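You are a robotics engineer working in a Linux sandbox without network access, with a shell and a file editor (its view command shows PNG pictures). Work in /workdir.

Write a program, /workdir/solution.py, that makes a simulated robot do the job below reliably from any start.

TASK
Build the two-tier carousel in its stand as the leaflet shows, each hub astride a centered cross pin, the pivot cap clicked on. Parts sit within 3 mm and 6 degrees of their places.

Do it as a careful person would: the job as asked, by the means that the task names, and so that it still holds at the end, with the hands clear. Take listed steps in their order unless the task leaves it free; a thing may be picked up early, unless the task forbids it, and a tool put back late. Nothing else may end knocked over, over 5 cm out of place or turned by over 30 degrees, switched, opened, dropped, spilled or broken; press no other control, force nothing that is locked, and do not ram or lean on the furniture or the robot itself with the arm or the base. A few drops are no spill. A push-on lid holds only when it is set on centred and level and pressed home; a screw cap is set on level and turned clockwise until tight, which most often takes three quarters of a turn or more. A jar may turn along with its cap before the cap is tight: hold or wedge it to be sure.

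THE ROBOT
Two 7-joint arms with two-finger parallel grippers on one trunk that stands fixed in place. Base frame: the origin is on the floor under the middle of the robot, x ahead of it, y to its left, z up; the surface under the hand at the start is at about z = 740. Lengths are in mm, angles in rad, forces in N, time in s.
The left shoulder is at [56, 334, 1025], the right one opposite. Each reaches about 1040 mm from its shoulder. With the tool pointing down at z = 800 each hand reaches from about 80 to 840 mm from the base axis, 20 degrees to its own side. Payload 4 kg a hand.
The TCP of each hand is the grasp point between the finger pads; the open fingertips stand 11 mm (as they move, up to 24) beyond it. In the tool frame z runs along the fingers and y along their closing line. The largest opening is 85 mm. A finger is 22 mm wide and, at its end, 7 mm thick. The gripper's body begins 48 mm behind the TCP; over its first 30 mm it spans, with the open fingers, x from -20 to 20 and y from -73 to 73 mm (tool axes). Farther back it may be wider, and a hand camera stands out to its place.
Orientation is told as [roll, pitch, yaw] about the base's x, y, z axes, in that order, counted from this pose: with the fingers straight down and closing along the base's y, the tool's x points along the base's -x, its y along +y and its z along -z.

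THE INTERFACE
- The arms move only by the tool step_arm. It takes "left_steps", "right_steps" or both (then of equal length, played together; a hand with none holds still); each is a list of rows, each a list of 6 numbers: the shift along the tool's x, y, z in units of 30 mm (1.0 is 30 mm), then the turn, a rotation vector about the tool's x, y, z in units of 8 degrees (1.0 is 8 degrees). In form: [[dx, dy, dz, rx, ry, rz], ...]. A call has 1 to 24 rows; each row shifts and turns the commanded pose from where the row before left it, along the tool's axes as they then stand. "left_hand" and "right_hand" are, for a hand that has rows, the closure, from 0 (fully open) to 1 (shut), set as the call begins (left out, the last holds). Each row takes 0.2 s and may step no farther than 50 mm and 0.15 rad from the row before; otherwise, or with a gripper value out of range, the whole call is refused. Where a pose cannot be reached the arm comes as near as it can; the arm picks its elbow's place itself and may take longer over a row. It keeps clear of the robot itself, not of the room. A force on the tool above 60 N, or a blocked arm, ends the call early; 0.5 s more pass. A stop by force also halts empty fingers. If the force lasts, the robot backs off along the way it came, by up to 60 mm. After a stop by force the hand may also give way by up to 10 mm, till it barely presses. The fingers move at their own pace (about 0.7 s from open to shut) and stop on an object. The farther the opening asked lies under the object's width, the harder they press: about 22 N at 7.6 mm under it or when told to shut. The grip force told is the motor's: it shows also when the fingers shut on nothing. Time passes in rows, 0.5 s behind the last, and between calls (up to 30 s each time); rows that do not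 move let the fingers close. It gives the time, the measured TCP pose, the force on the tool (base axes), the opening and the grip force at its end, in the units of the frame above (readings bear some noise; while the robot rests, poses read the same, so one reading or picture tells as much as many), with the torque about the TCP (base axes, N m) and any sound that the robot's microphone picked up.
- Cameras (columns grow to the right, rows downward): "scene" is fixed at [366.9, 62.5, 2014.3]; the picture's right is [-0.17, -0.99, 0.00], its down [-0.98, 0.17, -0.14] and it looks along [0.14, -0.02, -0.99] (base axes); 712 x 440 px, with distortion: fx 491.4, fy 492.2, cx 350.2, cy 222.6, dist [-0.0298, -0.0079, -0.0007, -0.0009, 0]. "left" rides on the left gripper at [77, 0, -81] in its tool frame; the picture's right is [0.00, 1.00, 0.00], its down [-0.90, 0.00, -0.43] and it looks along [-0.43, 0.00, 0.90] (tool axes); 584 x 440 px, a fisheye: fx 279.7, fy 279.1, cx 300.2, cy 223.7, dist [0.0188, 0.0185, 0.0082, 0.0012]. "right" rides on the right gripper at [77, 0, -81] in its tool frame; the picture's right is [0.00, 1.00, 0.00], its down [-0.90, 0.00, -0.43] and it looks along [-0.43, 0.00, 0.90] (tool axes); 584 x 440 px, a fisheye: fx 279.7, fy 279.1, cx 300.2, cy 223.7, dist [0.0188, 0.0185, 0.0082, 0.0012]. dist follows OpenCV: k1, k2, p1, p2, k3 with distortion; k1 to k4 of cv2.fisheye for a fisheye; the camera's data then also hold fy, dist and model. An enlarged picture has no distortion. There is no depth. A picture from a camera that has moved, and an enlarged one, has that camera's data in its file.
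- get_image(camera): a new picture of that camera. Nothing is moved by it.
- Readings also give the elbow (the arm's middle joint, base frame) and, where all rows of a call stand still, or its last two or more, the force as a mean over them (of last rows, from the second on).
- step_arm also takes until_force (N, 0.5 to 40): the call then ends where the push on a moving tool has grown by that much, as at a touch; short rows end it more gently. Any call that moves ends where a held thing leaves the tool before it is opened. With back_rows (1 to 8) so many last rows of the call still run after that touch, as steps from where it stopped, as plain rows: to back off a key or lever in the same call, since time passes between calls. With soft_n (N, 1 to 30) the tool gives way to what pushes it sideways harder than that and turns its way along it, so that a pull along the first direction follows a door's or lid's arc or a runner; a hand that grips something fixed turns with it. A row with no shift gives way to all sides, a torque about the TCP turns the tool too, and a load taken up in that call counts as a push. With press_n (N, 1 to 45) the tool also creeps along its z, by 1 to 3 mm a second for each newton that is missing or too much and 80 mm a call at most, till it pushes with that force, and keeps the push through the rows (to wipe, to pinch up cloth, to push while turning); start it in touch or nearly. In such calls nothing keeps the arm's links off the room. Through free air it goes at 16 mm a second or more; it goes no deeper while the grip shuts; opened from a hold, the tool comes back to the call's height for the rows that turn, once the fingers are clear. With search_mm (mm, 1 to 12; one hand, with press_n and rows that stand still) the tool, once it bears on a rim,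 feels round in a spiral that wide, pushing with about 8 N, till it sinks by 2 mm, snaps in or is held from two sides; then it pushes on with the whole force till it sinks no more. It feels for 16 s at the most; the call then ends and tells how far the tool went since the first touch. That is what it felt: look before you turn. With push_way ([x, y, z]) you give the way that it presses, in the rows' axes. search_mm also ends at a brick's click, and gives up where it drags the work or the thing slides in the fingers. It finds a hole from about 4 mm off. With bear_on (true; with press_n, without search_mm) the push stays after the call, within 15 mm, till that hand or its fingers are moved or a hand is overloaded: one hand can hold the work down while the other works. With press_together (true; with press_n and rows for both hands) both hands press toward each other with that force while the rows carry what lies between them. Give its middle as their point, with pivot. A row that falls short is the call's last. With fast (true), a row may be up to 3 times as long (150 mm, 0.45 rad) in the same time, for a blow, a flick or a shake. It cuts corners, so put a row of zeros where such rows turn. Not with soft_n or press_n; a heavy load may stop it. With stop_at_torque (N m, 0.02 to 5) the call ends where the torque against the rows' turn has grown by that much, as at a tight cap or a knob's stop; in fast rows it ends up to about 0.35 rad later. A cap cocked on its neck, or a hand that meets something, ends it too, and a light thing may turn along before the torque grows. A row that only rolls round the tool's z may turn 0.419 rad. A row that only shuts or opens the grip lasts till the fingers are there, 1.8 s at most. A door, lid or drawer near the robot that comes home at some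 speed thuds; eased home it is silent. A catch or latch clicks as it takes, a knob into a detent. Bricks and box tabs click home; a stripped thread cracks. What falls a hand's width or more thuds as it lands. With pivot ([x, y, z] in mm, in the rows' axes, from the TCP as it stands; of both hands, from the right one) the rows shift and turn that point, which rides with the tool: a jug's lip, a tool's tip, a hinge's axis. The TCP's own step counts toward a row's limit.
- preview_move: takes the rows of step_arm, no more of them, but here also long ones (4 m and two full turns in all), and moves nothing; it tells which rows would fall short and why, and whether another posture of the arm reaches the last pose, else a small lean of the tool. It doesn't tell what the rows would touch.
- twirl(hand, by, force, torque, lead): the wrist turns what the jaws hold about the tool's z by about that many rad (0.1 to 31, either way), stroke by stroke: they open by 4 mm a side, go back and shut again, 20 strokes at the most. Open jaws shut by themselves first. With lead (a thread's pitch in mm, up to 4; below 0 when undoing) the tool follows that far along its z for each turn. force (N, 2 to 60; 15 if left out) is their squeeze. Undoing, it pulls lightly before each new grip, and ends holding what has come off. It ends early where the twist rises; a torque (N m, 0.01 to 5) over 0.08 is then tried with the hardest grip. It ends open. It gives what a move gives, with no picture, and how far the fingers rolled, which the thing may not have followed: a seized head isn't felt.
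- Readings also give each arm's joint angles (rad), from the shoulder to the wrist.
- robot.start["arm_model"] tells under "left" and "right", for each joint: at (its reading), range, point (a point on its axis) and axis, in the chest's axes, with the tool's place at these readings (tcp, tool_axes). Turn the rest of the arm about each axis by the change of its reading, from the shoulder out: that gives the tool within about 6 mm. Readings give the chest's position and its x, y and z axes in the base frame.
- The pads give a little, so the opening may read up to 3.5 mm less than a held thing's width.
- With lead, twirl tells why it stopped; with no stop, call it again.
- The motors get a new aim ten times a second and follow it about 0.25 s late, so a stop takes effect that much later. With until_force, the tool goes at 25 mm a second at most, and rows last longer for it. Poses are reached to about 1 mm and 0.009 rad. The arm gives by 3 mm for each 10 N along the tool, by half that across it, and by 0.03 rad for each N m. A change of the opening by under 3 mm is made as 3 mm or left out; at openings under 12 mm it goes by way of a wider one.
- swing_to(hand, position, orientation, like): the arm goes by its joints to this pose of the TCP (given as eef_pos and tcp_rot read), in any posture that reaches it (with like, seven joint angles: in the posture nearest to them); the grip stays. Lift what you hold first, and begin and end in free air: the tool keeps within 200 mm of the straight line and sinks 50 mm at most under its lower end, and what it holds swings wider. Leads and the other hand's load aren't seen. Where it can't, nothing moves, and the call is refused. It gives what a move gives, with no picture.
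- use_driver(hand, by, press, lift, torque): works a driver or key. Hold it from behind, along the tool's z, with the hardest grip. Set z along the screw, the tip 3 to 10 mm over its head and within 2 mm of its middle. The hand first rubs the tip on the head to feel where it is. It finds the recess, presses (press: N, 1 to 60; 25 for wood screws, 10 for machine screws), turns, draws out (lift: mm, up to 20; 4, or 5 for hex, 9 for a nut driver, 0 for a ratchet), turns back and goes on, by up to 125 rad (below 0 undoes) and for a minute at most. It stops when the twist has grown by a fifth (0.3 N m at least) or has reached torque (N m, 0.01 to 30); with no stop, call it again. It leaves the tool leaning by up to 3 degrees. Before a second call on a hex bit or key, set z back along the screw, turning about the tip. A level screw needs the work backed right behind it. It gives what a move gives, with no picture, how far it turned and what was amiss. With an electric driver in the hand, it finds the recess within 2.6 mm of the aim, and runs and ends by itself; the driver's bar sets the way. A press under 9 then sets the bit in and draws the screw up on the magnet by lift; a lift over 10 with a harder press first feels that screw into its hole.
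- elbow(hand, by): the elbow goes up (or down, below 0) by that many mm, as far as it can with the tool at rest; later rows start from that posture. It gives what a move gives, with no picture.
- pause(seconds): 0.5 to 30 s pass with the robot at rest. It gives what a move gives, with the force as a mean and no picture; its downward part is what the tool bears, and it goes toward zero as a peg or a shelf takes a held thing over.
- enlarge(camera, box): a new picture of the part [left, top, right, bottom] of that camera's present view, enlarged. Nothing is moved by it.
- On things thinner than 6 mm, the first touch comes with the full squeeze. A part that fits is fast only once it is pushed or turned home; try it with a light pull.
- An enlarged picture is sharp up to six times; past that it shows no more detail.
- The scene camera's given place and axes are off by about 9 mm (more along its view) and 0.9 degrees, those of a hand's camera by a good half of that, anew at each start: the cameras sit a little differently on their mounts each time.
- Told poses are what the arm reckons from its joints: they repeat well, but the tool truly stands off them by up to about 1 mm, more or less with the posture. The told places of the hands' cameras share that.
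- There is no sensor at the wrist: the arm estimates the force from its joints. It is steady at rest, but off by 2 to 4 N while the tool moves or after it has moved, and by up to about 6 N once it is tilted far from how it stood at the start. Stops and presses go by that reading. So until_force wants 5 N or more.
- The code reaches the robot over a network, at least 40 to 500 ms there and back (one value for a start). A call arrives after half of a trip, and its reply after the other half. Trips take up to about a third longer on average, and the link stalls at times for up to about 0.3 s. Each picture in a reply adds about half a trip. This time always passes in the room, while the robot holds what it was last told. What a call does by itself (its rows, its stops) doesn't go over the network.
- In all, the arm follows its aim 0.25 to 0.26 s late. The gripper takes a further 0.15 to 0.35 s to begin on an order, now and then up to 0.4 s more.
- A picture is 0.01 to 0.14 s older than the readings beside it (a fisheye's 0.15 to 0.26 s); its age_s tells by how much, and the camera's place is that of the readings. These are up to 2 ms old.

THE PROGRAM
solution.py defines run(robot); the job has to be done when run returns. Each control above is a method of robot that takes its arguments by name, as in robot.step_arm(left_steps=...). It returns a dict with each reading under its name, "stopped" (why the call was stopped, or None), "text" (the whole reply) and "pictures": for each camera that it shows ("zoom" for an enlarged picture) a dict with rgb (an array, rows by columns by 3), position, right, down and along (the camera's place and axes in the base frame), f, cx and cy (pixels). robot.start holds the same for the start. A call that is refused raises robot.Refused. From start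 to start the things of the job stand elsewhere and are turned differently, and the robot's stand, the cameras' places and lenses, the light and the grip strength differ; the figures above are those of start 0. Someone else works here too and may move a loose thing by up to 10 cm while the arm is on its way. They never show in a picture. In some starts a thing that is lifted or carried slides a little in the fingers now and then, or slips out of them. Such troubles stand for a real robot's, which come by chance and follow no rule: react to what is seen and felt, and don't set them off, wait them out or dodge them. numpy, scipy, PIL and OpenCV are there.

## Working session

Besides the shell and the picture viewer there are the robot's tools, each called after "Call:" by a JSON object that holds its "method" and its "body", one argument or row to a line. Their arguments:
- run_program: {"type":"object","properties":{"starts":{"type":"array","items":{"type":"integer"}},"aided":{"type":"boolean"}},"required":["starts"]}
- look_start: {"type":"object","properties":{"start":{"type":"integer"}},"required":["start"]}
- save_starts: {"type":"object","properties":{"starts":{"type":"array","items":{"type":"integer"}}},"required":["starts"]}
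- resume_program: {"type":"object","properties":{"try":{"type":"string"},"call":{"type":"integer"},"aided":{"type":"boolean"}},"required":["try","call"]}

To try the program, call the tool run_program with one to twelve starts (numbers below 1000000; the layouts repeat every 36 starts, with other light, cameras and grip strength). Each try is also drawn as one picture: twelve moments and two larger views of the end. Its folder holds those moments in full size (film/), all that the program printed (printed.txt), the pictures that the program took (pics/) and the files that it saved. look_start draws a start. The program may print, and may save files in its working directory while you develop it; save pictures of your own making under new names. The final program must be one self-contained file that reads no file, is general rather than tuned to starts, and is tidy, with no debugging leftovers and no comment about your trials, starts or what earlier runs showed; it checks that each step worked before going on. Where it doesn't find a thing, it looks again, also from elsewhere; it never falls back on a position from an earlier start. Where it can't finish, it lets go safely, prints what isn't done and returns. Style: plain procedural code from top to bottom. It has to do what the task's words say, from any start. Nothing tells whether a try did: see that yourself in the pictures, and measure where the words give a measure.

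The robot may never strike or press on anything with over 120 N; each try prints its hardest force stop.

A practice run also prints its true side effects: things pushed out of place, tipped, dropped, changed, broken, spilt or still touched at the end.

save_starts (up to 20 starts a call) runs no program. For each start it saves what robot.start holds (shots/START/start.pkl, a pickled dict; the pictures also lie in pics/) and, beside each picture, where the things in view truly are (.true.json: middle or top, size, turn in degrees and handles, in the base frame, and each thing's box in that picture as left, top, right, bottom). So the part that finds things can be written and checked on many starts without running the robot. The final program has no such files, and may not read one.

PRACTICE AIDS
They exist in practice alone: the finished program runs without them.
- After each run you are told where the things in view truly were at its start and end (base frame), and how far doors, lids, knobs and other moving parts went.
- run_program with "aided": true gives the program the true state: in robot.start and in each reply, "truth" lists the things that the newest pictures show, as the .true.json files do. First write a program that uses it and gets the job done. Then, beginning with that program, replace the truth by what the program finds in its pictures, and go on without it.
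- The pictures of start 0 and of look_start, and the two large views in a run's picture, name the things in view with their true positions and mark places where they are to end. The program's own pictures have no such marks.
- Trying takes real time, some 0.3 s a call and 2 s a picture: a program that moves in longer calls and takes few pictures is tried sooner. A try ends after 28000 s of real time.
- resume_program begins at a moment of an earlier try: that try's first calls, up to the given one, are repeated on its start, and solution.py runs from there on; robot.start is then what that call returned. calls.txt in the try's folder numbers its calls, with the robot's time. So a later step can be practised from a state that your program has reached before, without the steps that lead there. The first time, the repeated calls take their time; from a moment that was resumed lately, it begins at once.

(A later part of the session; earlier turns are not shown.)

```bash
cd /workdir; cat src/a_base.py src/b_vision.py
```

```text
"""Builds the two-tier corner carousel as its leaflet shows.

Lengths are in mm and angles in rad. A pose is a 4 x 4 matrix in the base frame. Every part is
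found with the hand cameras, which are calibrated first, by fitting a model of its edges.
"""
import math
from functools import lru_cache, reduce
from itertools import combinations, product

import cv2
import numpy as np
from numpy.linalg import inv, norm
from scipy.optimize import least_squares
from scipy.sparse.csgraph import dijkstra
from scipy.spatial import cKDTree
from scipy.spatial.transform import Rotation

# ---------------------------------------------------------------- poses

QUARTER = math.pi / 2


def shift(x=0.0, y=0.0, z=0.0):
    pose = np.eye(4)
    pose[:3, 3] = x, y, z
    return pose


def turn(x=0.0, y=0.0, z=0.0):
    pose = np.eye(4)
    pose[:3, :3] = Rotation.from_rotvec([x, y, z]).as_matrix()
    return pose


def nudge(six):
    return shift(*six[:3]) @ turn(*six[3:])


def gap(a, b):
    """Shift and turn from pose a to pose b, in the axes of a."""
    d = inv(a) @ b
    return np.r_[d[:3, 3], Rotation.from_matrix(d[:3, :3]).as_rotvec()]


def carry(pose, points):
    return np.asarray(points, float) @ pose[:3, :3].T + pose[:3, 3]


def unit(v):
    return v / np.maximum(norm(v, axis=-1, keepdims=True), 1e-9)


def heading(pose):
    return math.atan2(pose[1, 0], pose[0, 0])


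def lean(tilt):
    """The fingers point down and, by tilt, ahead along x; the camera trails behind them."""
    return turn(y=-tilt) @ np.diag([-1.0, 1.0, -1.0, 1.0])


# ---------------------------------------------------------------- the parts

TABLE_Z, FOAM_Z, SOCKET_Z = 740.0, 760.0, 796.0
FOOT, POLE_TOP, POLE_R, HOLES = 44.0, 279.0, 9.5, (39.0, 179.0)
HUB_SLOT, HUB_FLANGE, HUB_TOP, TRAY_FLOOR, TRAY_TOP, SLOT_R = 6.4, 16.5, 36.0, 3.8, 26.0, 79.4
PIN_HALF, CAP_BORE, CAP_TOP = 33.0, 12.5, 30.0
SAMPLES = 7


def pieces(curve, length, size):
    """Cuts a curve, given over 0..1, into short runs of sample points."""
    count = max(1, round(length / size))
    return curve((np.arange(count)[:, None] + np.linspace(0.05, 0.95, SAMPLES)) / count)


def line(a, b, outward=(0, 0, 0), fillet=0.0, size=7.0):
    """A straight edge; a rounded one lies a little inside the sharp corner."""
    a, b, outward = np.array(a, float), np.array(b, float), unit(np.array(outward, float))
    trim = unit(b - a) * fillet
    a, b = a + trim - 0.414 * fillet * outward, b - trim - 0.414 * fillet * outward
    return [(run, outward, fillet) for run in pieces(lambda t: a + t[..., None] * (b - a), norm(b - a), size)]


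def loop(curve, length, size):
    runs = pieces(lambda t: np.stack(np.broadcast_arrays(*curve(2 * math.pi * t)), -1), length, size)
    return [(run, np.zeros(3), 0.0) for run in runs]


def ring(radius, z, size=7.0):
    return loop(lambda a: (radius * np.cos(a), radius * np.sin(a), z), 6.3 * radius, min(size, 0.6 * radius))


def fourfold(edges):
    turns = [turn(z=k * QUARTER) for k in range(4)]
    return [(carry(t, run), carry(t, outward), fillet) for t in turns for run, outward, fillet in edges]


def block(low, high, fillet, size=7.0):
    edges = []
    for axis in range(3):
        for first, second in ((0, 0), (0, 1), (1, 0), (1, 1)):
            side = np.roll([0.5, first, second], axis)
            a = np.where(side == 1, high, low).astype(float)
            b = np.where(side == 0, low, high).astype(float)
            edges += line(a, b, 2 * side - 1, fillet, size)
    return edges


def square_hole(half, z, fillet):
    return fourfold(line((half, -half, z), (half, half, z), (-1, 0, 1), fillet))


def cross_hole(z, side):
    return loop(lambda a: (side * np.sqrt(POLE_R ** 2 - (3.2 * np.cos(a)) ** 2), 3.2 * np.cos(a), z + 3.2 * np.sin(a)), 20, 1.7)


def solid(boxes=(), tubes=()):
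    """A body of boxes (low corner, high corner) and of tubes round z (inner radius, outer radius, from, to)."""
    return dict(boxes=boxes, tubes=tubes, size=max(norm(np.abs(box).max(0)) for box in [*boxes, *[[t[1:]] for t in tubes]]))


def distance(shape, pose, points):
    """How far the points lie outside a body."""
    x, y, z = np.moveaxis(carry(inv(pose), points), -1, 0)
    radius = np.hypot(x, y)
    sides = [(a[0] - x, x - b[0], a[1] - y, y - b[1], a[2] - z, z - b[2]) for a, b in shape["boxes"]]
    sides += [((inner or -outer) - radius, radius - outer, bottom - z, z - top) for inner, outer, bottom, top in shape["tubes"]]
    return reduce(np.minimum, [reduce(np.maximum, side) for side in sides])


def skin(shape, pitch):
    """Points all over a body."""
    def spaced(a, b):
        return np.linspace(a, b, math.ceil((b - a) / pitch) + 1)
    points = [(x, y, z) for a, b in shape["boxes"] for x, y, z in product(*map(spaced, a, b))
              if x in (a[0], b[0]) or y in (a[1], b[1]) or z in (a[2], b[2])]
    for inner, outer, bottom, top in shape["tubes"]:
        points += [(r * math.cos(s / r), r * math.sin(s / r), z)
                   for r in spaced(inner or outer, outer) for s in spaced(0, 6 * r) for z in spaced(bottom, top)]
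    return np.array(points)


def model(edges, barrels=(), boxes=(), tubes=()):
    """A body with its edges. A barrel (radius, from, to) is a full tube that shows two side lines."""
    runs, outward, fillet = (np.array(column) for column in zip(*edges))
    shape = solid(boxes, [*tubes, *[(0, *barrel) for barrel in barrels]])
    return dict(shape, runs=runs, outward=outward, fillet=fillet, barrels=barrels, skin=skin(shape, 16))


SOCKET_BOX = ((-20, -20, -20), (20, 20, 0))
FOOT_BOX = ((-6.7, -6.7, -FOOT), (6.7, 6.7, 0))
HUB_BOX = ((-15, -15, HUB_FLANGE), (15, 15, HUB_TOP))
BOSS_BOX = ((-22, -22, TRAY_FLOOR), (22, 22, TRAY_TOP))
PLATE_BOX = ((-56.5, -2.5, -25), (56.5, 2.5, 25))
RIB_BOXES = [((x, y - 1.65, TRAY_FLOOR), (x + 8.9, y + 1.65, TRAY_TOP)) for x in (22, 127.9) for y in (-4.27, 4.27)]
MODELS = {
    "socket": model(block(*SOCKET_BOX, 1.0) + square_hole(6.85, 0, 1.0), boxes=[SOCKET_BOX, ((-90, -90, -56), (90, 90, -20))]),
    "pole": model(block(*FOOT_BOX, 1.0) + ring(POLE_R, 0, 3) + ring(POLE_R - 1.5, POLE_TOP, 3) + ring(POLE_R, POLE_TOP - 1.5, 3)
                  + [e for z in HOLES for side in (-1, 1) for e in cross_hole(z, side)],
                  barrels=[(POLE_R, 0, POLE_TOP - 1.5)], boxes=[FOOT_BOX]),
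    "pin": model(ring(2, -33) + ring(2, 33) + ring(3, -31) + ring(3, 31), barrels=[(3, -31, 31)]),
    "hub": model(block(*HUB_BOX, 1.0) + ring(9.75, HUB_TOP) + ring(28, HUB_FLANGE) + ring(28, HUB_SLOT),
                 barrels=[(28, HUB_SLOT, HUB_FLANGE)], boxes=[HUB_BOX]),
    "tray": model(block(*BOSS_BOX, 1.0) + square_hole(15.1, TRAY_TOP, 1.0) + ring(140.9, TRAY_TOP, 14) + ring(136.7, TRAY_TOP, 14)
                  + fourfold([e for box in RIB_BOXES for e in block(*box, 1.0, 9) if norm(e[0][-1] - e[0][0]) > 3]),
                  boxes=[BOSS_BOX], tubes=[(136.7, 140.9, 0, TRAY_TOP), (15, 140, 0, TRAY_FLOOR)]),
    "partition": model(block(*PLATE_BOX, 1.0, 11) + 4 * [e for e in block(*PLATE_BOX, 1.0) if np.ptp(e[0][:, 1]) > 1], boxes=[PLATE_BOX]),
    "collar": model(ring(29, 0) + ring(29, 4) + ring(16, 4) + ring(16, 18) + ring(10.3, 18), barrels=[(29, 0, 4), (16, 4, 18)]),
    "cap": model(ring(13.5, 0) + ring(13.5, 18) + ring(4.5, 18) + ring(4.5, 29) + ring(3.5, 30),
                 barrels=[(13.5, 0, 18), (4.5, 18, 29)]),
}
FOCUS = dict(socket=((0, 0, -5), 45), pole=((0, 0, 15), 85), pin=((0, 0, 0), 48), hub=((0, 0, 18), 48), tray=((0, 0, 12), 65),
             partition=((0, 0, 10), 80), collar=((0, 0, 9), 45), cap=((0, 0, 15), 35))


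def focus(kind, pose):
    """The middle and the radius of the ball that holds a part's telling features."""
    point, radius = FOCUS[kind]
    return carry(pose, point), radius


def floor_under(kind, pose):
    return FOAM_Z if focus(kind, pose)[0][2] > FOAM_Z else TABLE_Z


# ---------------------------------------------------------------- fitting a part to pictures

MOUNT = np.array([[0, -0.9028, -0.43, 77], [1, 0, 0, 0], [0, -0.43, 0.9028, -81], [0, 0, 0, 1]])
mount_error = {}


def camera_pose(view):
    return view["tool"] @ MOUNT @ nudge(mount_error[view["hand"]])


def project(view, points):
    """Pixels of the points, and their depths."""
    local = carry(inv(camera_pose(view)), points)
    depth = np.maximum(local[..., 2], 1.0)
    return local[..., :2] / depth[..., None] * view["f"] + view["centre"], depth


def sample(image, pixels):
    pixels = pixels.astype(np.float32)
    return cv2.remap(image, pixels[..., 0], pixels[..., 1], cv2.INTER_LINEAR, borderMode=cv2.BORDER_REPLICATE)


def in_picture(view, pixels):
    return np.all((pixels > 2) & (pixels < np.array(view["image"].shape[1::-1]) - 3), axis=-1)


def fingertip(width):
    """How far the fingertips stand beyond the TCP."""
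    return 24.3 - 13.3 * ((width - 6) / 79) ** 2


def gripper_shape(width):
    tip, half, span = fingertip(width), width / 2, 64 + width / 8.5
    finger = [((-11, half, tip - 6), (11, half + 7, tip)), ((-11, half, tip - 39), (11, half + 14, tip - 6)),
              ((-20, half + 2, -55), (20, half + 30, tip - 39))]
    mirrored = [((a[0], -b[1], a[2]), (b[0], -a[1], b[2])) for a, b in finger]
    return solid(finger + mirrored + [((-20, -span, -105), (13, span, -50))])


@lru_cache(None)
def hand_skin(width):
    behind = solid([((-53, -15, -117), (-29, 15, -79)), ((0, -48, -166), (76, 48, -128))], [(0, 38, -128, -95)])
    camera = product(((62, -88), (73, -83), (84, -78), (90, -90), (96, -101), (75, -111)), (-13, 0, 13))
    return np.vstack([skin(gripper_shape(width), 15), skin(behind, 17), [(x, y, z) for (x, z), y in camera]])


def hidden(shape, pose, eye, points, margin):
    """Which of the points a body, grown by the margin, hides from the eye."""
    rays = points[..., None, :] + (eye - points)[..., None, :] * np.linspace(0.07, 0.92, 90)[:, None] ** 2
    return np.any(distance(shape, pose, rays) < margin, axis=-1)


def visible_edges(kind, pose, view, others):
    """Runs of edge points of a part that this view should show, in the base frame."""
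    shape, eye = MODELS[kind], camera_pose(view)[:3, 3]
    local_eye = carry(inv(pose), eye)
    runs, outward = shape["runs"], shape["outward"]
    along, sight = unit(runs[:, -1] - runs[:, 0]), local_eye - runs[:, SAMPLES // 2]
    sight = unit(sight - along * np.sum(sight * along, 1, keepdims=True))
    facing = np.sum(outward * sight, 1, keepdims=True)
    rim = np.where(facing < 0.707, unit(outward - facing * sight) - outward, 0)
    runs = (runs + (shape["fillet"][:, None] * rim)[:, None])[facing[:, 0] > -0.7]
    for radius, bottom, top in shape["barrels"]:
        half = math.acos(min(1.0, radius / max(norm(local_eye[:2]), 1e-6)))
        for angle in math.atan2(local_eye[1], local_eye[0]) + np.array([-half, half]):
            x, y = radius * math.cos(angle), radius * math.sin(angle)
            runs = np.concatenate([runs, [edge[0] for edge in line((x, y, bottom), (x, y, top))]])
    runs = carry(pose, runs)
    pixels, depth = project(view, runs)
    shown = norm(pixels[:, -1] - pixels[:, 0], axis=1) * depth[:, 0] / view["f"] / norm(runs[:, -1] - runs[:, 0], axis=1)
    runs = runs[np.all(in_picture(view, pixels), 1) & (shown > 0.2) & (runs[:, SAMPLES // 2, 2] > view["floor"])]
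    blockers = [(shape, pose, -0.5), (gripper_shape(view["width"]), view["tool"], 0.6)]
    for blocker, where, margin in blockers + [(MODELS[name], where, 0.5) for name, where in [*others, *view["load"]]]:
        runs = runs[~np.any(hidden(blocker, where, eye, runs[:, [0, -1]], margin), 1)]
    return runs


def edge_candidates(view, runs, basis, reach):
    """For each run: how a nudge in the basis moves it across itself, and the clearest image edges beside it (mm)."""
    pixels, depth = project(view, runs)
    scale = view["f"] / depth[:, SAMPLES // 2]
    across = unit(np.gradient(pixels, axis=1))[..., ::-1] * [1, -1]
    middle = carry(inv(basis), runs[:, SAMPLES // 2])
    jacobian = np.stack([np.sum((project(view, carry(basis @ nudge(step), middle))[0] - pixels[:, SAMPLES // 2])
                                * across[:, SAMPLES // 2], 1) for step in np.eye(6) * 1e-4], 1) / 1e-4 / scale[:, None]
    blur = max(1.1, np.median(scale) * max(0.15, reach / 30))
    pitch = blur / np.median(scale) / 1.5
    offsets = np.arange(-math.ceil(reach / pitch) - 2, math.ceil(reach / pitch) + 3) * pitch
    grid = pixels[:, :, None] + across[:, :, None] * (offsets * scale[:, None, None])[..., None]
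    colour = sample(cv2.GaussianBlur(view["image"], (0, 0), blur), grid.reshape(-1, len(offsets), 2))
    slope = 3.75 * np.gradient(colour.reshape(*grid.shape[:3], 3), axis=2)
    contrast = np.sqrt(np.mean(slope.mean(1) ** 2, -1))
    clarity = contrast ** 2 / (contrast ** 2 + 0.7 * slope.var(1).mean(-1) + 0.04 ** 2)
    before, here, after = contrast[:, :-2], contrast[:, 1:-1], contrast[:, 2:]
    usable = (here > before) & (here >= after) & in_picture(view, grid[:, SAMPLES // 2, 1:-1])
    strength = np.where(usable, clarity[:, 1:-1] * (0.7 + 0.3 * here / (here + 0.15)), 0)
    place = offsets[1:-1] + pitch * np.clip(0.5 * (before - after) / np.minimum(before - 2 * here + after, -1e-9), -0.5, 0.5)
    best = np.argsort(-strength, axis=1)[:, :6]
    return jacobian, np.take_along_axis(place, best, 1), np.take_along_axis(strength, best, 1)


def fit(kind, guess, views, spread, basis=None, others=()):
    """The pose of a part that best explains the views, and the share of its edges that are seen there.

    spread says how far the guess may be off along and about the axes of the basis, which is the part itself if none is given.
    """
    basis = guess if basis is None else basis
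    spread, local, x = np.array(spread, float), inv(basis) @ guess, np.zeros(6)
    random, expected = np.random.default_rng(0), 0
    finest = max(0.25, 0.6 * min(project(view, guess[:3, 3])[1] / view["f"] for view in views))
    start = float(np.clip(max(spread[:3].max(), 25 * spread[3:].max()) / 2, 2 * finest, 4.0))
    for stage, tolerance in enumerate(np.geomspace(start, finest, 4)):
        here = basis @ nudge(x)
        reach = max(1.5, 6 * tolerance)
        found = [(view, visible_edges(kind, here @ local, view, others)) for view in views]
        found = [edge_candidates(view, runs, here, reach) for view, runs in found if len(runs)]
        if sum(len(f[0]) for f in found) < 6:
            return guess, 0.0
        jacobian, place, strength = (np.concatenate(column) for column in zip(*found))
        jacobian, start_at, expected = jacobian * spread, x / spread, expected or len(place)

        def agreement(steps):
            miss = (steps @ jacobian.T)[..., None].astype(np.float32) - place.astype(np.float32)
            return strength * np.exp(-0.5 * (miss / tolerance) ** 2)

        def best_of(steps):
            return steps[np.argmax(agreement(steps).max(-1).sum(-1) - 0.3 * np.sum((start_at + steps) ** 2, -1))]

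        step = best_of(np.vstack([np.zeros(6), random.normal(0, tolerance / start, (600 if stage == 0 else 150, 6))]))
        for direction in np.linalg.svd(jacobian, full_matrices=False)[2]:
            span = min(2.5, reach / max(np.abs(jacobian @ direction).max(), 1e-6))
            step = best_of(step + np.linspace(-span, span, 31)[:, None] * direction)
        for _ in range(8):
            match = agreement(step)
            weight = match.max(1) / (2 * tolerance) ** 2
            target = place[np.arange(len(place)), match.argmax(1)]
            step = np.linalg.solve(jacobian.T * weight @ jacobian + np.eye(6), jacobian.T @ (weight * target) - start_at)
        x = gap(basis, here @ nudge(step * spread))
    return basis @ nudge(x) @ local, float(np.sum(agreement(step).max(1)) / max(len(place), expected))
```

```bash
cd /workdir; cat src/c_arms.py
```

```text
# ---------------------------------------------------------------- talking to the robot

HANDS = ("right", "left")
ROW_UNITS = np.array([30.0] * 3 + [math.radians(8)] * 3)
session = {"random": np.random.default_rng(0)}
now, aim, opening = {}, {}, {}
parts, held, fitted, job = {}, {}, {}, {}


class Trouble(Exception):
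    """A step did not go as it should."""


class NoWay(Trouble):
    """An arm cannot get to a place."""


class Lost(Trouble):
    """The part in work is not where it was taken to be."""


class Slip(Lost):
    """A part has left the hand."""


def kind_of(name):
    return name.split()[0]


def other_hand(hand):
    return HANDS[hand == "right"]


def call(control, **arguments):
    """Works one of the robot's controls, and returns why it stopped short, if it did."""
    now.update(getattr(session["robot"], control)(**arguments))
    session["at rest"] = control in ("pause", "enlarge")
    job["clicked"] = job.get("clicked") or any(sound in now["text"] for sound in ("snap", "click"))
    for hand, (name, in_hand) in list(held.items()):
        if "left the tool" in now["text"] or now[hand + "_width"] < opening[hand] - 3:
            del held[hand]
            parts[name], aim[hand] = tool(hand) @ in_hand, tool(hand)
            raise Slip("the %s slipped out of the fingers" % name)
    return now["stopped"] or ("out of reach" if "out of reach" in now["text"] else None)


def rest():
    if not session["at rest"]:
        call("pause", seconds=0.5)


def tool(hand):
    pose = shift(*now[hand + "_eef_pos"])
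    pose[:3, :3] = Rotation.from_euler("xyz", now[hand + "_tcp_rot"]).as_matrix()
    return pose @ lean(0)


def joints(hand):
    return np.array(now[hand + "_joint angles"], float)


def move(hand, goal, pace=25.0, **options):
    """Takes the tool straight to a pose, by at most pace mm a row. Returns why it stopped short, if it did."""
    start, way = aim[hand], gap(aim[hand], goal)
    count = max(1, math.ceil(norm(way[:3]) / pace), math.ceil(norm(way[3:]) / 0.1))
    poses = [start @ nudge(way * k / count) for k in range(count + 1)]
    rows = [(gap(a, b) / ROW_UNITS).tolist() for a, b in zip(poses, poses[1:])]
    for first in range(0, count, 24):
        stopped = call("step_arm", **{hand + "_steps": rows[first:first + 24]}, **options)
        if stopped:
            done = np.clip(gap(start, tool(hand))[:3] @ way[:3] / max(way[:3] @ way[:3], 1e-6), 0, 1)
            aim[hand] = start @ nudge(way * done) if "on the row's line" in stopped else tool(hand)
            return stopped
    aim[hand] = goal
    return None


def settle(hand, goal):
    """Takes the tool gently to a pose, and makes up for it where the arm sags. Returns why it stopped short, if it did."""
    stopped = move(hand, goal, 4, until_force=8)
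    for _ in range(0 if stopped else 2):
        rest()
        miss = goal[:3, 3] - tool(hand)[:3, 3]
        if not 1.0 < norm(miss) < 2.5:
            break
        move(hand, shift(*(miss - 0.4 * unit(miss))) @ goal)
        aim[hand] = goal
    return stopped


def grip(hand, width):
    if width != opening[hand]:
        opening[hand] = width
        call("step_arm", **{hand + "_steps": [[0.0] * 6], hand + "_hand": 1 - width / 85})


def look(hand, point, radius, floor=0.0):
    """An enlarged picture of the ball round a point; edges below the floor are taken as hidden."""
    rest()
    lens = session["lenses"][hand]
    ray = carry(inv(tool(hand) @ MOUNT @ nudge(mount_error[hand])), point)
    middle = [lens["cx"], lens["cy"]] + lens["f"] * math.atan2(norm(ray[:2]), ray[2]) * unit(ray[:2])
    half = np.clip(lens["f"] * math.atan(radius / norm(ray)), 48, 170)
    corner = np.clip(middle - half, 0, np.array(lens["rgb"].shape[1::-1]) - 2 * half)
    call("enlarge", camera=hand, box=[int(v) for v in np.r_[corner, corner + 2 * half]])
    picture, where = now["pictures"]["zoom"], tool(hand)
    axes = np.transpose([picture["right"], picture["down"], picture["along"]])
    where[:3, :3] = Rotation.from_matrix(axes @ MOUNT[:3, :3].T).as_matrix()
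    return dict(hand=hand, tool=where, width=now[hand + "_width"], f=picture["f"], centre=np.array([picture["cx"], picture["cy"]]),
                image=np.log(picture["rgb"].astype(np.float32) + 12), floor=floor,
                load=[(kind_of(held[hand][0]), where @ held[hand][1])] if hand in held else [])


# ---------------------------------------------------------------- planning the arms' ways

ARM_RADIUS = 52.0
TRUNK = solid([((-400, -120, 0), (0, 120, 2000)), ((0, -390, 0), (115, -275, 1060)), ((0, 275, 0), (115, 390, 1060))])
LEAFLET = solid([((0, -1000, 0), (500, 1000, 330))])
PIN_RESTS = solid([((-9, -15, z), (9, 0, z + 6)) for z in (-25, 19)])
arms, furniture = {}, [(TRUNK, np.eye(4))]


def learn_arm(hand, start):
    told = start["arm_model"][hand]
    chest = shift(*start["chest position"])
    chest[:3, :3] = np.transpose(start["chest axes"])
    points, axes = carry(chest, told["point"]), unit(np.array(told["axis"]) @ chest[:3, :3].T)
    twists = np.zeros((7, 4, 4))
    twists[:, :3, :3] = np.cross(np.eye(3), axes[:, None])
    twists[:, :3, 3] = np.cross(points, axes)
    end = shift(*told["tcp"])
    end[:3, :3] = Rotation.from_matrix(np.transpose(told["tool_axes"])).as_matrix()
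    arms[hand] = dict(at=np.array(told["at"]), range=np.array(told["range"]), points=points, axes=axes, twists=twists, tool=chest @ end)


def forward(hand, q):
    """Tool poses, joint places and joint axes for a batch of joint angles."""
    arm = arms[hand]
    angle = (np.atleast_2d(q) - arm["at"])[..., None, None]
    frames = np.eye(4) + np.sin(angle) * arm["twists"] + (1 - np.cos(angle)) * (arm["twists"] @ arm["twists"])
    for joint in range(1, 7):
        frames[:, joint] = frames[:, joint - 1] @ frames[:, joint]
    points, axes = (np.einsum("njab,jb->nja", frames[..., :3, :3], arm[key]) for key in ("points", "axes"))
    return frames[:, -1] @ arm["tool"], points + frames[..., :3, 3], axes


def solve(hand, q, goals, rounds):
    """Joint angles near q for the goals, with the elbow up, and whether they reach them."""
    readiness = np.array([1, 1, 1, 1, 2, 2, 6])
    for _ in range(rounds):
        poses, points, axes = forward(hand, q)
        twist = Rotation.from_matrix(goals[:, :3, :3] @ poses[:, :3, :3].transpose(0, 2, 1)).as_rotvec()
        error = np.c_[(goals[:, :3, 3] - poses[:, :3, 3]) / 300, twist]
        effect = np.concatenate([np.cross(axes, poses[:, None, :3, 3] - points) / 300, axes], 2)
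        eased = effect * readiness[:, None]
        step = (eased @ np.linalg.solve(effect.transpose(0, 2, 1) @ eased + 2e-3 * np.eye(6), error[..., None]))[..., 0]
        q = q + step / np.maximum(1, 1.5 * np.abs(step).max(1, keepdims=True))
        q[:, [1, 3]] = np.maximum(q[:, [1, 3]], [-0.6, 0.05])
    return q, norm(error, axis=1) < 0.004


def arm_spine(points):
    """Points along the middle of the upper arm, the forearm and the wrist."""
    ends = np.stack([points[:, 2], points[:, 3], points[:, 5], points[:, 5] + 1.05 * (points[:, 6] - points[:, 5])], 1)
    share = np.linspace(0, 1, 8)[:, None, None]
    return (ends[:, None, :-1] * (1 - share) + ends[:, None, 1:] * share).reshape(len(points), -1, 3)


def clearance(hand, q, width, load=None, skip=(), floor=FOAM_Z):
    """How near the arm, the hand and its load (name, pose in the hand) come to other things: a row a posture, a column a thing."""
    poses, points, _ = forward(hand, q)
    body = hand_skin(width)
    if load:
        body = np.vstack([body, carry(load[1], MODELS[kind_of(load[0])]["skin"])])
    spine = arm_spine(points)
    cloud = np.concatenate([spine, body @ poses[:, :3, :3].transpose(0, 2, 1) + poses[:, None, :3, 3]], 1)
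    girth = np.r_[np.full(spine.shape[1], ARM_RADIUS), np.where(body[:, 2] < -45, 4, 0)]
    low, high = cloud.min(1) - 2 * ARM_RADIUS, cloud.max(1) + 2 * ARM_RADIUS
    room = [(cloud[..., 2] - floor - girth).min(1)]
    for shape, pose in furniture + [(MODELS[kind_of(name)], pose) for name, pose in parts.items() if name not in skip]:
        free = np.full(cloud.shape[:2], 2 * ARM_RADIUS)
        if np.any(np.all((low < pose[:3, 3] + shape["size"]) & (high > pose[:3, 3] - shape["size"]), 1)):
            near = np.abs(cloud - pose[:3, 3]).max(-1) < shape["size"] + 2 * ARM_RADIUS
            free[near] = distance(shape, pose, cloud[near])
        room.append((free - girth).min(1))
    other = other_hand(hand)
    if other not in skip:
        wrist = carry(tool(other), [(0, 0, -20), (0, 0, -75), (40, 0, -115)])
        other_spine = np.vstack([arm_spine(forward(other, joints(other))[1])[0], wrist])
        room.append((cKDTree(other_spine).query(cloud, distance_upper_bound=200)[0] - 1.5 * ARM_RADIUS - girth).min(1))
    return np.minimum(np.transpose(room), ARM_RADIUS)


def slack(hand, q):
    """How far each posture is from the ends of the joints' ranges and from a stretched elbow."""
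    limits = arms[hand]["range"]
    return np.minimum(np.minimum(q - limits[:, 0], limits[:, 1] - q).min(1) - 0.08, q[:, 3] - 0.3)


def postures(hand, ways, width, skip=(), floor=FOAM_Z):
    """For each way (tool poses passed in turn): the best posture to begin it in, and its ease, 0 if there is none."""
    ways, arm = np.array(ways), arms[hand]
    swivel = np.tile([-1.0, -0.5, 0, 0.5, 1.0], len(ways))
    goals = np.repeat(ways, 5, 0)
    wrist = goals[:, 0, :3, 3] - 309 * goals[:, 0, :3, 2] - arm["points"][1]
    q = np.tile([0, 0.7, 0, 1.4, 0, 1.0, 0], (len(goals), 1))
    q[:, 0], q[:, 2] = arm["axes"][0, 2] * np.arctan2(wrist[:, 1], wrist[:, 0]) + swivel, 0.8 * swivel
    q = (solve(hand, q, goals[:, 0], 16)[0] + math.pi) % (2 * math.pi) - math.pi
    passed, margin = [], np.full(len(q), 0.4)
    for goal in goals.transpose(1, 0, 2, 3):
        q, reached = solve(hand, q, goal, 6)
        margin = np.min([margin, slack(hand, q), np.abs(q[:, 5]) + 0.05, np.where(reached, 1, -1)], 0)
        passed.append(q)
    ease = np.maximum(margin / 0.4, 0)
    if ease.any():
        room = np.min([clearance(hand, q[ease > 0], width, None, skip, floor) for q in passed], (0, 2))
        ease[ease > 0] *= np.clip(room / 25, 0, 1) ** 0.5
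    ease *= np.exp(-0.1 * np.abs(swivel) - 0.08 * np.abs(passed[0] - joints(hand)).max(1))
    best = ease.reshape(-1, 5).argmax(1) + 5 * np.arange(len(ways))
    return passed[0][best], ease[best]


def farthest(hand, poses):
    """The last in a row of poses, leading away from the present one, that the arm gets to without coming close to anything."""
    poses = np.array([aim[hand], *poses])
    q, reached = solve(hand, np.tile(joints(hand), (len(poses), 1)), poses, 8)
    room = clearance(hand, q, opening[hand], held.get(hand))
    free = reached & (slack(hand, q) > -0.1) & np.all(room > np.minimum(room[0] - 1, 8), 1)
    return poses[np.argmin(np.r_[free[1:], False])]


def waypoints(hand, ends):
    """Postures to pass through: backed off from either end, raised from there, and scattered between the two."""
    random = session["random"]
    exits = np.array(list(product((0, 1), (0, 55, 120), (0, 60, 130, 220, 330))))
    share = np.r_[exits[:, 0], np.clip(random.uniform(-0.2, 1.2, 210), 0, 1)][:, None]
    between = ends[0] + share * (ends[1] - ends[0])
    poses = forward(hand, between)[0]
    poses[:30, :3, 3] += np.outer(exits[:, 2], [0, 0, 1]) - exits[:, 1:2] * poses[:30, :3, 2]
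    poses[30:, :3, 3] += random.uniform([-160, -130, -60], [100, 130, 380], (210, 3))
    scattered = between[140:] + random.normal([0, -0.15, 0, 0, 0, 0, 0], [0.2, 0.2, 0.2, 0.2, 0.4, 0.4, 0.4], (100, 7))
    return np.vstack([solve(hand, between[:140], poses[:140], 10)[0], scattered])


def passable(hand, a, b, needed):
    """Whether the straight joint move from a to b keeps near a straight line and leaves the room needed."""
    q = np.linspace(a, b, 4 + int(np.abs(a - b) @ [35, 35, 25, 25, 15, 15, 6]))
    places = forward(hand, q)[0][:, :3, 3]
    return (norm(places - np.linspace(places[0], places[-1], len(q)), axis=1).max() < 150
            and places[:, 2].min() > places[[0, -1], 2].min() - 35
            and all(np.all(clearance(hand, some, opening[hand], held.get(hand)) > needed) for some in (q[2::5], q)))


def route(hand, goal):
    """Postures that lead from the present one to the goal by straight joint moves that touch nothing; none if no way is found."""
    ends = np.array([joints(hand), goal])
    nodes = waypoints(hand, ends)
    nodes = np.vstack([ends, nodes[slack(hand, nodes) > 0]])
    room = clearance(hand, nodes, opening[hand], held.get(hand))
    usable = np.all(room > np.clip(room[:2].min(0) - 2, 10, 28), 1)
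    usable[:2] = True
    nodes, room = nodes[usable], room[usable]
    apart = np.abs(nodes[:, None] - nodes)
    length = apart.max(-1) + 0.3 * apart[..., :4].sum(-1)
    tight = np.maximum(0, 30 - room.min(1)) / 15
    cleared, blocked = np.zeros((2, *length.shape), bool)
    for _ in range(300):
        risk = (0.03 * blocked.sum(0)[:, None] * apart[..., :6].max(-1) ** 2 + tight[:, None]) * ~cleared
        before, path = dijkstra((0.5 + length + risk + risk.T) * ~blocked, indices=1, return_predecessors=True)[1], [0]
        if before[0] < 0:
            break
        while path[-1] != 1:
            path.append(before[path[-1]])
        legs = [leg for leg in zip(path, path[1:]) if not cleared[leg]]
        if not legs:
            return nodes[path]
        a, b = max(legs, key=lambda leg: risk[leg] + risk[leg[::-1]])
        verdict = cleared if passable(hand, nodes[a], nodes[b], np.minimum(24, np.minimum(room[a], room[b]) - 3)) else blocked
        verdict[a, b] = verdict[b, a] = True
    return []


def swing(hand, posture, goal=None, splits=4):
    """One straight joint move. A long one, or one that the arm refuses, is made in halves."""
    pose = forward(hand, posture)[0][0] if goal is None else goal
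    if np.abs(posture - joints(hand)).max() < 1.8 or not splits:
        angles = Rotation.from_matrix((pose @ lean(0))[:3, :3]).as_euler("xyz")
        try:
            stopped = call("swing_to", hand=hand, position=pose[:3, 3].tolist(), orientation=angles.tolist(), like=posture.tolist())
        except session["robot"].Refused:
            if not splits:
                raise Trouble("the %s arm refuses its way" % hand)
        else:
            aim[hand] = tool(hand) if stopped else pose
            if stopped:
                raise Trouble("the %s arm was stopped on its way: %s" % (hand, stopped))
            return
    swing(hand, (joints(hand) + posture) / 2, None, splits - 1)
    swing(hand, posture, goal, splits - 1)


def begin(hand, ways, liking=1.0, **surroundings):
    """Swings the arm, round whatever is in between, to the start of the easiest of these ways. Returns that way's number."""
    q, ease = postures(hand, ways, opening[hand], **surroundings)
    ease *= liking
    if ease.max() <= 0:
        raise NoWay("a place is out of the %s arm's reach" % hand)
    for _ in range(8):
        best = np.argmax(ease)
        session["path"] = route(hand, q[best])
        if len(session["path"]):
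            for node in session["path"][1:-1]:
                swing(hand, node)
            swing(hand, q[best], ways[best][0])
            return best
        ease[np.abs(q - q[best]).max(1) < 0.6] /= 2
    raise NoWay("there is no free way for the %s arm" % hand)


def handier(ways, liking=1.0):
    """The hand that follows one of these ways most easily. The other one is taken out of its way."""
    hand = max(HANDS, key=lambda hand: np.max(postures(hand, ways, opening[hand], HANDS)[1] * liking))
    park(other_hand(hand))
    return hand


def park(hand):
    place = shift(300, 520 if hand == "left" else -520, 1080)
    if hand not in held and norm(tool(hand)[:3, 3] - place[:3, 3]) > 20:
        begin(hand, [[place @ turn(z=k * math.pi / 4) @ lean(0)] for k in range(8)])
```

```bash
cd /workdir; cat src/d_find.py
```

```text
# ---------------------------------------------------------------- finding the parts

SEEN, CLEARLY = 0.3, 0.4


def overlook(hand, point, height=310.0):
    """A picture from above of what lies round a point."""
    choices = [(turn(z=k * math.pi) @ way, math.exp(-2 * abs(tilt)))
               for k in range(2) for tilt in (0.0, 0.2, -0.2, 0.4, -0.4, 0.6, -0.6) for way in (turn(y=tilt), turn(x=tilt))]
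    begin(hand, [[shift(*point) @ way @ lean(0) @ shift(z=-height)] for way, _ in choices], np.array([liking for _, liking in choices]))
    return look(hand, point, 300)


def level_grid(low, high, z, pitch):
    x, y = np.meshgrid(np.arange(low[0], high[0], pitch), np.arange(low[1], high[1], pitch))
    return np.dstack([x, y, np.full_like(x, z)])


def paleness(image):
    """0 on the wood, about 0.4 on the foam and about 1 on the parts, whatever the shadows."""
    blue = cv2.GaussianBlur(image[..., 2] - image[..., 0], (0, 0), 1.0)
    return np.clip((blue - np.percentile(blue, 10)) / 0.45, 0, 1.4)


def unexplained(view, name=None):
    """The paleness of a picture, with the known parts blotted out, except for the one named."""
    pale = paleness(view["image"])
    for other, pose in parts.items():
        pixels, depth = project(view, carry(pose, MODELS[kind_of(other)]["runs"]))
        if other != name and np.any(depth > 30):
            cv2.fillConvexPoly(pale, cv2.convexHull(np.round(pixels[depth > 30]).astype(np.int32)), 0.3)
    return pale


def speckle(view):
    grey = view["image"].mean(-1)
    grain = np.abs(grey - cv2.GaussianBlur(grey, (0, 0), 2.0))
    return cv2.medianBlur(np.clip(grain * 3000, 0, 255).astype(np.uint8), 9) * (paleness(view["image"]) < 0.75) / np.float32(255)


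def mosaic(views, grid, layer):
    """A map of what a layer of the pictures shows at the grid's points, mostly as seen from straight above."""
    total, weights = np.zeros(grid.shape[:2], np.float32), np.full(grid.shape[:2], 1e-12, np.float32)
    for view in views:
        pixels = project(view, grid)[0]
        weight = unit(camera_pose(view)[:3, 3] - grid)[..., 2] ** 40 * past_fingers(view, grid)
        total += weight * sample(layer(view), pixels)
        weights += weight
    return total / weights


def outlines(lying, views, low, high, count):
    """The poses, clearest first, at which the views show a pale patch as long and wide as these edge points, each with its contrast."""
    pitch = 1.5
    lowest, highest = lying.min(0), lying.max(0)
    middle, half = (lowest + highest) / 2, (highest - lowest)[:2] / 2
    grid = level_grid(low, high, middle[2], pitch)
    pale = mosaic(views, grid, unexplained)
    size = pale.shape[::-1]
    side = int(math.hypot(*size))
    depth = np.clip(half, 3, 7)
    beyond = 1 + 0.12 * (highest - lowest)[2] + 3
    angles = np.arange(0, math.pi, np.clip(0.7 * (half.min() + 2) / half.max(), 0.05, 0.2))
    scores = []
    for angle in angles:
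        onto = cv2.getRotationMatrix2D((size[0] / 2, size[1] / 2), math.degrees(angle), 1)
        onto[:, 2] += (side - np.array(size)) / 2
        turned, steps = cv2.warpAffine(pale, onto, (side, side), borderMode=cv2.BORDER_REPLICATE), []
        for axis in (0, 1):
            length = 2 * max(half[1 - axis] - 0.6 * half[axis], 0.4 * half[1 - axis], 1.5)
            strips = cv2.blur(turned, tuple(int(v / pitch) | 1 for v in np.roll([depth[axis], length], axis)))
            inner, outer = round((half[axis] - depth[axis] / 2 - 0.5) / pitch), round((half[axis] + beyond) / pitch)
            steps += [np.roll(strips, way * inner, 1 - axis) - np.roll(strips, way * outer, 1 - axis) for way in (1, -1)]
        scores.append(cv2.warpAffine(reduce(np.minimum, steps) / 2 + sum(steps) / 8, onto, size, flags=cv2.WARP_INVERSE_MAP))
    best, found = np.max(scores, 0), []
    for _ in range(count):
        row, column = np.unravel_index(best.argmax(), best.shape)
        if best[row, column] < 0.18:
            break
        angle = angles[np.argmax([score[row, column] for score in scores])]
        found.append((shift(*grid[row, column, :2]) @ turn(z=angle) @ shift(*-middle[:2]), best[row, column]))
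        best[np.all(np.abs(carry(inv(found[-1][0]), grid) - middle)[..., :2] < half + 12, -1)] = 0
    return found


def past_fingers(view, points):
    pixels = project(view, points)[0]
    return in_picture(view, pixels) & (pixels[..., 1] - view["centre"][1] < 0.17 * view["f"])


def sightings(kinds, resting, views, low, high, count):
    """Up to count parts, of these like-sized kinds, that rest so (a pose at x = y = 0) between low and high and are not yet known.

    Each is told as its pose and its support for each of the kinds. The last view is the present one: what it shows is enlarged.
    """
    floor = SOCKET_Z - 20 if kinds == ["socket"] else floor_under(kinds[0], resting)
    lying = carry(resting, MODELS[kinds[0]]["runs"].reshape(-1, 3))
    lying = lying[lying[:, 2] > floor - 1]
    found = []
    for place, contrast in outlines(lying, views, low, high, count + 12):
        middle = shift(*carry(place, (lying.min(0) + lying.max(0)) / 2))
        if len(found) == count or any(distance(shape, pose, middle[:3, 3]) < 0 for shape, pose in furniture[:2]):
            continue
        near = sorted(views, key=lambda view: norm(project(view, middle[:3, 3])[0] - 292))
        near = [dict(view, floor=floor) for view in near[:2]]
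        spun = [middle @ turn(z=spin) @ inv(middle) @ place @ resting for spin in (0, math.pi, *np.arange(0.27, QUARTER, 0.27))]
        balls = [focus(kinds[0], guess) for guess in spun[:dict(tray=0, pole=2).get(kinds[0], 1)]]
        closer = [look(views[-1]["hand"], point, radius + 10, floor) for point, radius in balls if past_fingers(views[-1], point)]
        fits = {}
        for kind in kinds:
            square = kind in ("socket", "hub", "tray")
            spread = [4, 4, 0.7, 0.005, 0.005, 0.15 if square else 0.02 if kind == "pole" else 0.05]
            guesses = spun[:1] + spun[2:] if square else spun[:2] if kind == "pole" else spun[:1]
            pose = max((fit(kind, guess, closer or near[:1], spread, middle) for guess in guesses), key=lambda result: result[1])[0]
            pose, support = fit(kind, pose, closer or near, np.multiply(spread, 0.5), middle)
            fits[kind] = pose, support - max(0, 0.33 - contrast)
        if clearness(fits) > SEEN:
            found.append(fits)
    return found


def clearness(fits):
    return max(support for _, support in fits.values())


def calibrate(hand, spot):
    """Finds how a camera sits on its mount, from the speckles of the foam round a spot as several poses show them.

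    Tells whether it saw enough of them.
    """
    stops = [(0, 0, -95, 0, 0, 0.9), (0, 0, -95, 0, 0, 0), (0, 0, -95, 0, 0, -0.9), (0, 0, -200, 0, 0, -0.9), (0, 0, -200, 0, 0, 0.9),
             (-30, 50, -135, 0, 0, 0), (30, -50, -135, 0, 0, 0), (0, 0, -120, 0, 0.4, 0), (0, 0, -120, 0, -0.3, 0)]
    outward = spot - arms[hand]["points"][1]
    above = [shift(*spot) @ turn(z=math.atan2(outward[1], outward[0])) @ lean(tilt) @ turn(z=math.pi) for tilt in (0.1, 0.3, 0.5)]
    ways, views = [[pose @ nudge(stop) for stop in stops] for pose in above], []
    for pose in ways[begin(hand, ways, np.array([1, 0.8, 0.6]))]:
        move(hand, pose, 45)
        views.append(look(hand, spot, 0.5 * norm(pose[:3, 3] - spot) + 40))
    grid, sift, marks = level_grid(spot - 100, spot + 100, FOAM_Z, 0.4), cv2.SIFT_create(1500, contrastThreshold=0.02), []
    for view in views:
        grey = np.exp(sample(view["image"], project(view, grid)[0])).mean(-1)
        keys, codes = sift.detectAndCompute(np.clip(grey * 100 / np.median(grey), 0, 255).astype(np.uint8), None)
        points = grid[0, 0] + 0.4 * np.array([(*key.pt, 0) for key in keys])
        marks.append((points, project(view, points)[0], codes))
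    pairs = []
    for i, j in combinations(range(len(views)), 2):
        found = cv2.BFMatcher().knnMatch(marks[i][2], marks[j][2], k=2)
        same = np.array([(a.queryIdx, a.trainIdx) for a, b in found if a.distance < 0.7 * b.distance], int).reshape(-1, 2)
        if len(same) >= 15:
            apart = marks[i][0][same[:, 0]] - marks[j][0][same[:, 1]]
            same = same[norm(apart - np.median(apart, 0), axis=1) < 4]
        if len(same) >= 15:
            same = same[::max(1, len(same) // 80)]
            pairs.append((views[i], marks[i][1][same[:, 0]], views[j], marks[j][1][same[:, 1]]))
    if len(pairs) < 12:
        return False

    def on_foam(view, pixels, z):
        camera = camera_pose(view)
        rays = np.c_[(pixels - view["centre"]) / view["f"], np.ones(len(pixels))] @ camera[:3, :3].T
        return (camera[:2, 3] + rays[:, :2] * (z - camera[2, 3]) / rays[:, 2:]).ravel()

    def mismatch(x):
        mount_error[hand] = x[:6]
        z = FOAM_Z + x[6]
        return np.concatenate([on_foam(a, in_a, z) - on_foam(b, in_b, z) for a, in_a, b, in_b in pairs] + [np.full(50, 0.3 * x[6])])

    mount_error[hand] = least_squares(mismatch, np.zeros(7), loss="soft_l1", f_scale=0.3, x_scale=[1, 1, 1] + [0.005] * 3 + [1]).x[:6]
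    return True


TABLE_LOW, TABLE_HIGH = (170, -760), (900, 660)
SURVEY = {"left": ((400, 330), (720, 140), (720, 400)), "right": ((400, -130), (400, -480), (720, -480), (720, -150))}
LYING = turn(x=QUARTER)
RESTINGS = dict(
    tray=[shift(z=TABLE_Z)], socket=[shift(z=SOCKET_Z)], partition=[shift(z=771)],
    pole=[shift(z=z) @ LYING for z in (781.5, FOAM_Z + POLE_R, TABLE_Z + POLE_R)],
    pin=[shift(z=z) @ LYING for z in (775, FOAM_Z + 3, TABLE_Z + 3)],
    **dict.fromkeys(("hub", "collar", "cap"), [shift(z=FOAM_Z), shift(z=TABLE_Z)]))
STOCK = [(["tray"], 2), (["socket"], 1), (["pole"], 1), (["partition"], 8), (["hub", "collar"], 2), (["pin"], 2), (["cap"], 1)]


def survey():
    """Looks the table over, calibrates both cameras on the foam mats and notes where the parts are."""
    views, mats = [], {}
    for hand, side in (("left", 1), ("right", -1)):
        park(other_hand(hand))
        own = [overlook(hand, np.array([x, y, FOAM_Z])) for x, y in SURVEY[hand]]
        grid = level_grid(TABLE_LOW, TABLE_HIGH, FOAM_Z, 3)
        foam = cv2.blur(mosaic(own, grid, speckle), (31, 61)) * (side * grid[..., 1] > 0)
        mats[hand] = grid[foam > 0.75 * foam.max()].mean(0)
        furniture[1:] = [(LEAFLET, shift(mats[hand][0] + 85, 0, TABLE_Z) @ turn(y=0.47))]
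        if not any(calibrate(hand, mats[hand] + aside) for aside in ((0, 0, 0), (-25, 50, 0), (-25, -50, 0))):
            raise Trouble("the %s camera cannot be calibrated" % hand)
        views += own + [overlook(hand, mats[hand], 280)]
    seen = []
    for kinds, count in STOCK:
        seen.append(sightings(kinds, RESTINGS[kinds[0]][0], views, TABLE_LOW, TABLE_HIGH, count * len(kinds)))
        enrol(kinds, count, seen[-1])
    for (kinds, count), found in zip(STOCK, seen):
        while len(found) < count * len(kinds):
            found.append(search(kinds, mats["left" if kinds == ["partition"] else "right"]))
            enrol(kinds, count, found)
    furniture.extend((PIN_RESTS, parts[name]) for name in ("pin 1", "pin 2"))
    across = math.atan2(parts["pole"][0, 2], -parts["pole"][1, 2])
    for name in ("hub 1", "hub 2"):
        parts[name] = squared(parts[name], across)


def enrol(kinds, count, found):
    """Gives the parts found their kinds, by their looks, and their numbers, by their places."""
    found = sorted(found, key=lambda fits: fits[kinds[-1]][1] - fits[kinds[0]][1])
    for kind, some in zip(kinds, (found[:count], found[count:])):
        poses = sorted((fits[kind][0] for fits in some), key=lambda pose: pose[0, 3] if kind == "pin" else -pose[1, 3])
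        for number, pose in enumerate(poses, 1):
            parts[kind if count == 1 else "%s %d" % (kind, number)] = pose


def squared(pose, bearing):
    """The pose of a square part, turned by quarters so that it heads nearest to a bearing."""
    return pose @ turn(z=QUARTER * round((bearing - heading(pose)) / QUARTER))


def look_down(point):
    """A picture from above by a hand that is free."""
    hand = other_hand(*held) if held else "left" if point[1] > 0 else "right"
    park(other_hand(hand))
    return overlook(hand, point, 280)


def middle_of(kind, pose):
    return carry(pose, (MODELS[kind]["skin"].min(0) + MODELS[kind]["skin"].max(0)) / 2)


def search(kinds, spot, *missed):
    """Looks for a part that is not yet known: round a spot from three sides, and then all over the table.

    A sighting counts for less the farther off it is, and at places where a close look has missed the part.
    """
    def merit(fits):
        place = middle_of(kinds[0], fits[kinds[0]][0])
        return clearness(fits) - norm(place - spot) / 8000 - 0.05 * sum(norm(place - miss) < 25 for miss in missed)

    spots, found = [np.array([x, y, FOAM_Z]) for hand in HANDS for x, y in SURVEY[hand]], []
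    near = [np.r_[spot[:2] + aside, FOAM_Z] for aside in ((0, 0), (-40, -90), (-40, 90))]
    for number, point in enumerate(near + sorted(spots, key=lambda point: norm(point - spot))):
        try:
            views = [look_down(point)]
        except NoWay:
            continue
        found += [fits for resting in RESTINGS[kinds[0]] for fits in sightings(kinds, resting, views, point - 260, point + 260, 2)]
        if found and max(map(merit, found)) > (CLEARLY if number < 2 else SEEN):
            return max(found, key=merit)
    raise Trouble("a %s is not to be found" % " or ".join(kinds))


def refind(name):
    """Finds a loose part that is not where it was."""
    kind, last = kind_of(name), parts.pop(name)
    job.setdefault(name, []).append(middle_of(kind, last))
    try:
        pose = search([kind], *job[name])[kind][0]
        if kind == "pole" and pose[:3, 2] @ last[:3, 2] < 0:
            pose = pose @ shift(z=POLE_TOP - FOOT) @ turn(y=math.pi)
        last = squared(pose, heading(last)) if kind in ("hub", "socket") else pose
    finally:
        parts[name] = last


def trace(name, views):
    """Moves a fallen pole or pin to where it best covers a pale streak in the views, and tells whether there is one."""
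    sections, ends, swerve = dict(pin=([(-30, 31, 3)], [-PIN_HALF, PIN_HALF], 0.25),
                                  pole=([(-40, 0, 7.5), (5, 90, POLE_R)], [-FOOT], 0.1))[kind_of(name)]
    probes = [(along, side * (radius + step), -np.sign(step)) for low, high, radius in sections for along in range(low, high, 6)
              for side in (1, -1) for step in (-2.5, -0.8, 0.8, 2.5)]
    probes += [(end + np.sign(end) * (2 + step), 0, -3 * np.sign(step)) for end in ends for step in (-6, -2, 2, 6)]
    along, across, weights = np.transpose(probes)
    pales = [np.minimum(unexplained(view, name), 0.9) for view in views]
    tries = np.zeros((1, 6))
    for scale in np.geomspace(1, 0.02, 8):
        tries = np.resize(tries, (6000, 6)) + scale * session["random"].normal(0, [15, 15, 15, swerve, swerve, 0], (6000, 6))
        origins = carry(parts[name], tries[:, None, :3])
        axes = Rotation.from_rotvec(tries[:, 3:]).apply([0, 0, 1])[:, None] @ parts[name][:3, :3].T
        contrast = np.zeros(len(tries))
        for view, pale in zip(views, pales):
            points = origins + along[:, None] * axes + across[:, None] * unit(np.cross(axes, origins - camera_pose(view)[:3, 3]))
            contrast += sample(pale, project(view, points)[0]) @ weights / weights.clip(0).sum() / len(views)
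        tries = tries[np.argsort(-contrast)[:40]]
    if contrast.max() > 0.25:
        parts[name] = parts[name] @ nudge(tries[0])
    return contrast.max() > 0.25


def riders(name):
    return [rider for other, base in fitted.items() if base == name for rider in [other] + riders(other)]


def displace(name, change):
    """Notes that a part has moved, together with what sits on it."""
    for moved in [name] + riders(name):
        parts[moved] = change @ parts[moved]


def refind_stand():
    """Looks from above whether the stand has moved."""
    if not fitted:
        refind("socket")
        return
    top = ["socket", *[name for name in fitted if kind_of(name) == "tray"]][-1]
    view = dict(look_down(parts[top][:3, 3]), floor=parts[top][2, 3] - 20)
    pose, support = max((fit(kind_of(top), shift(x, y) @ parts[top], [view], [4, 4, 0.3, 0.001, 0.001, 0.04], None, [("pole", parts["pole"])])
                         for x, y in product((0, -15, 15), repeat=2)), key=lambda result: result[1])
    if support > SEEN:
        displace("socket", pose @ inv(parts[top]))
```

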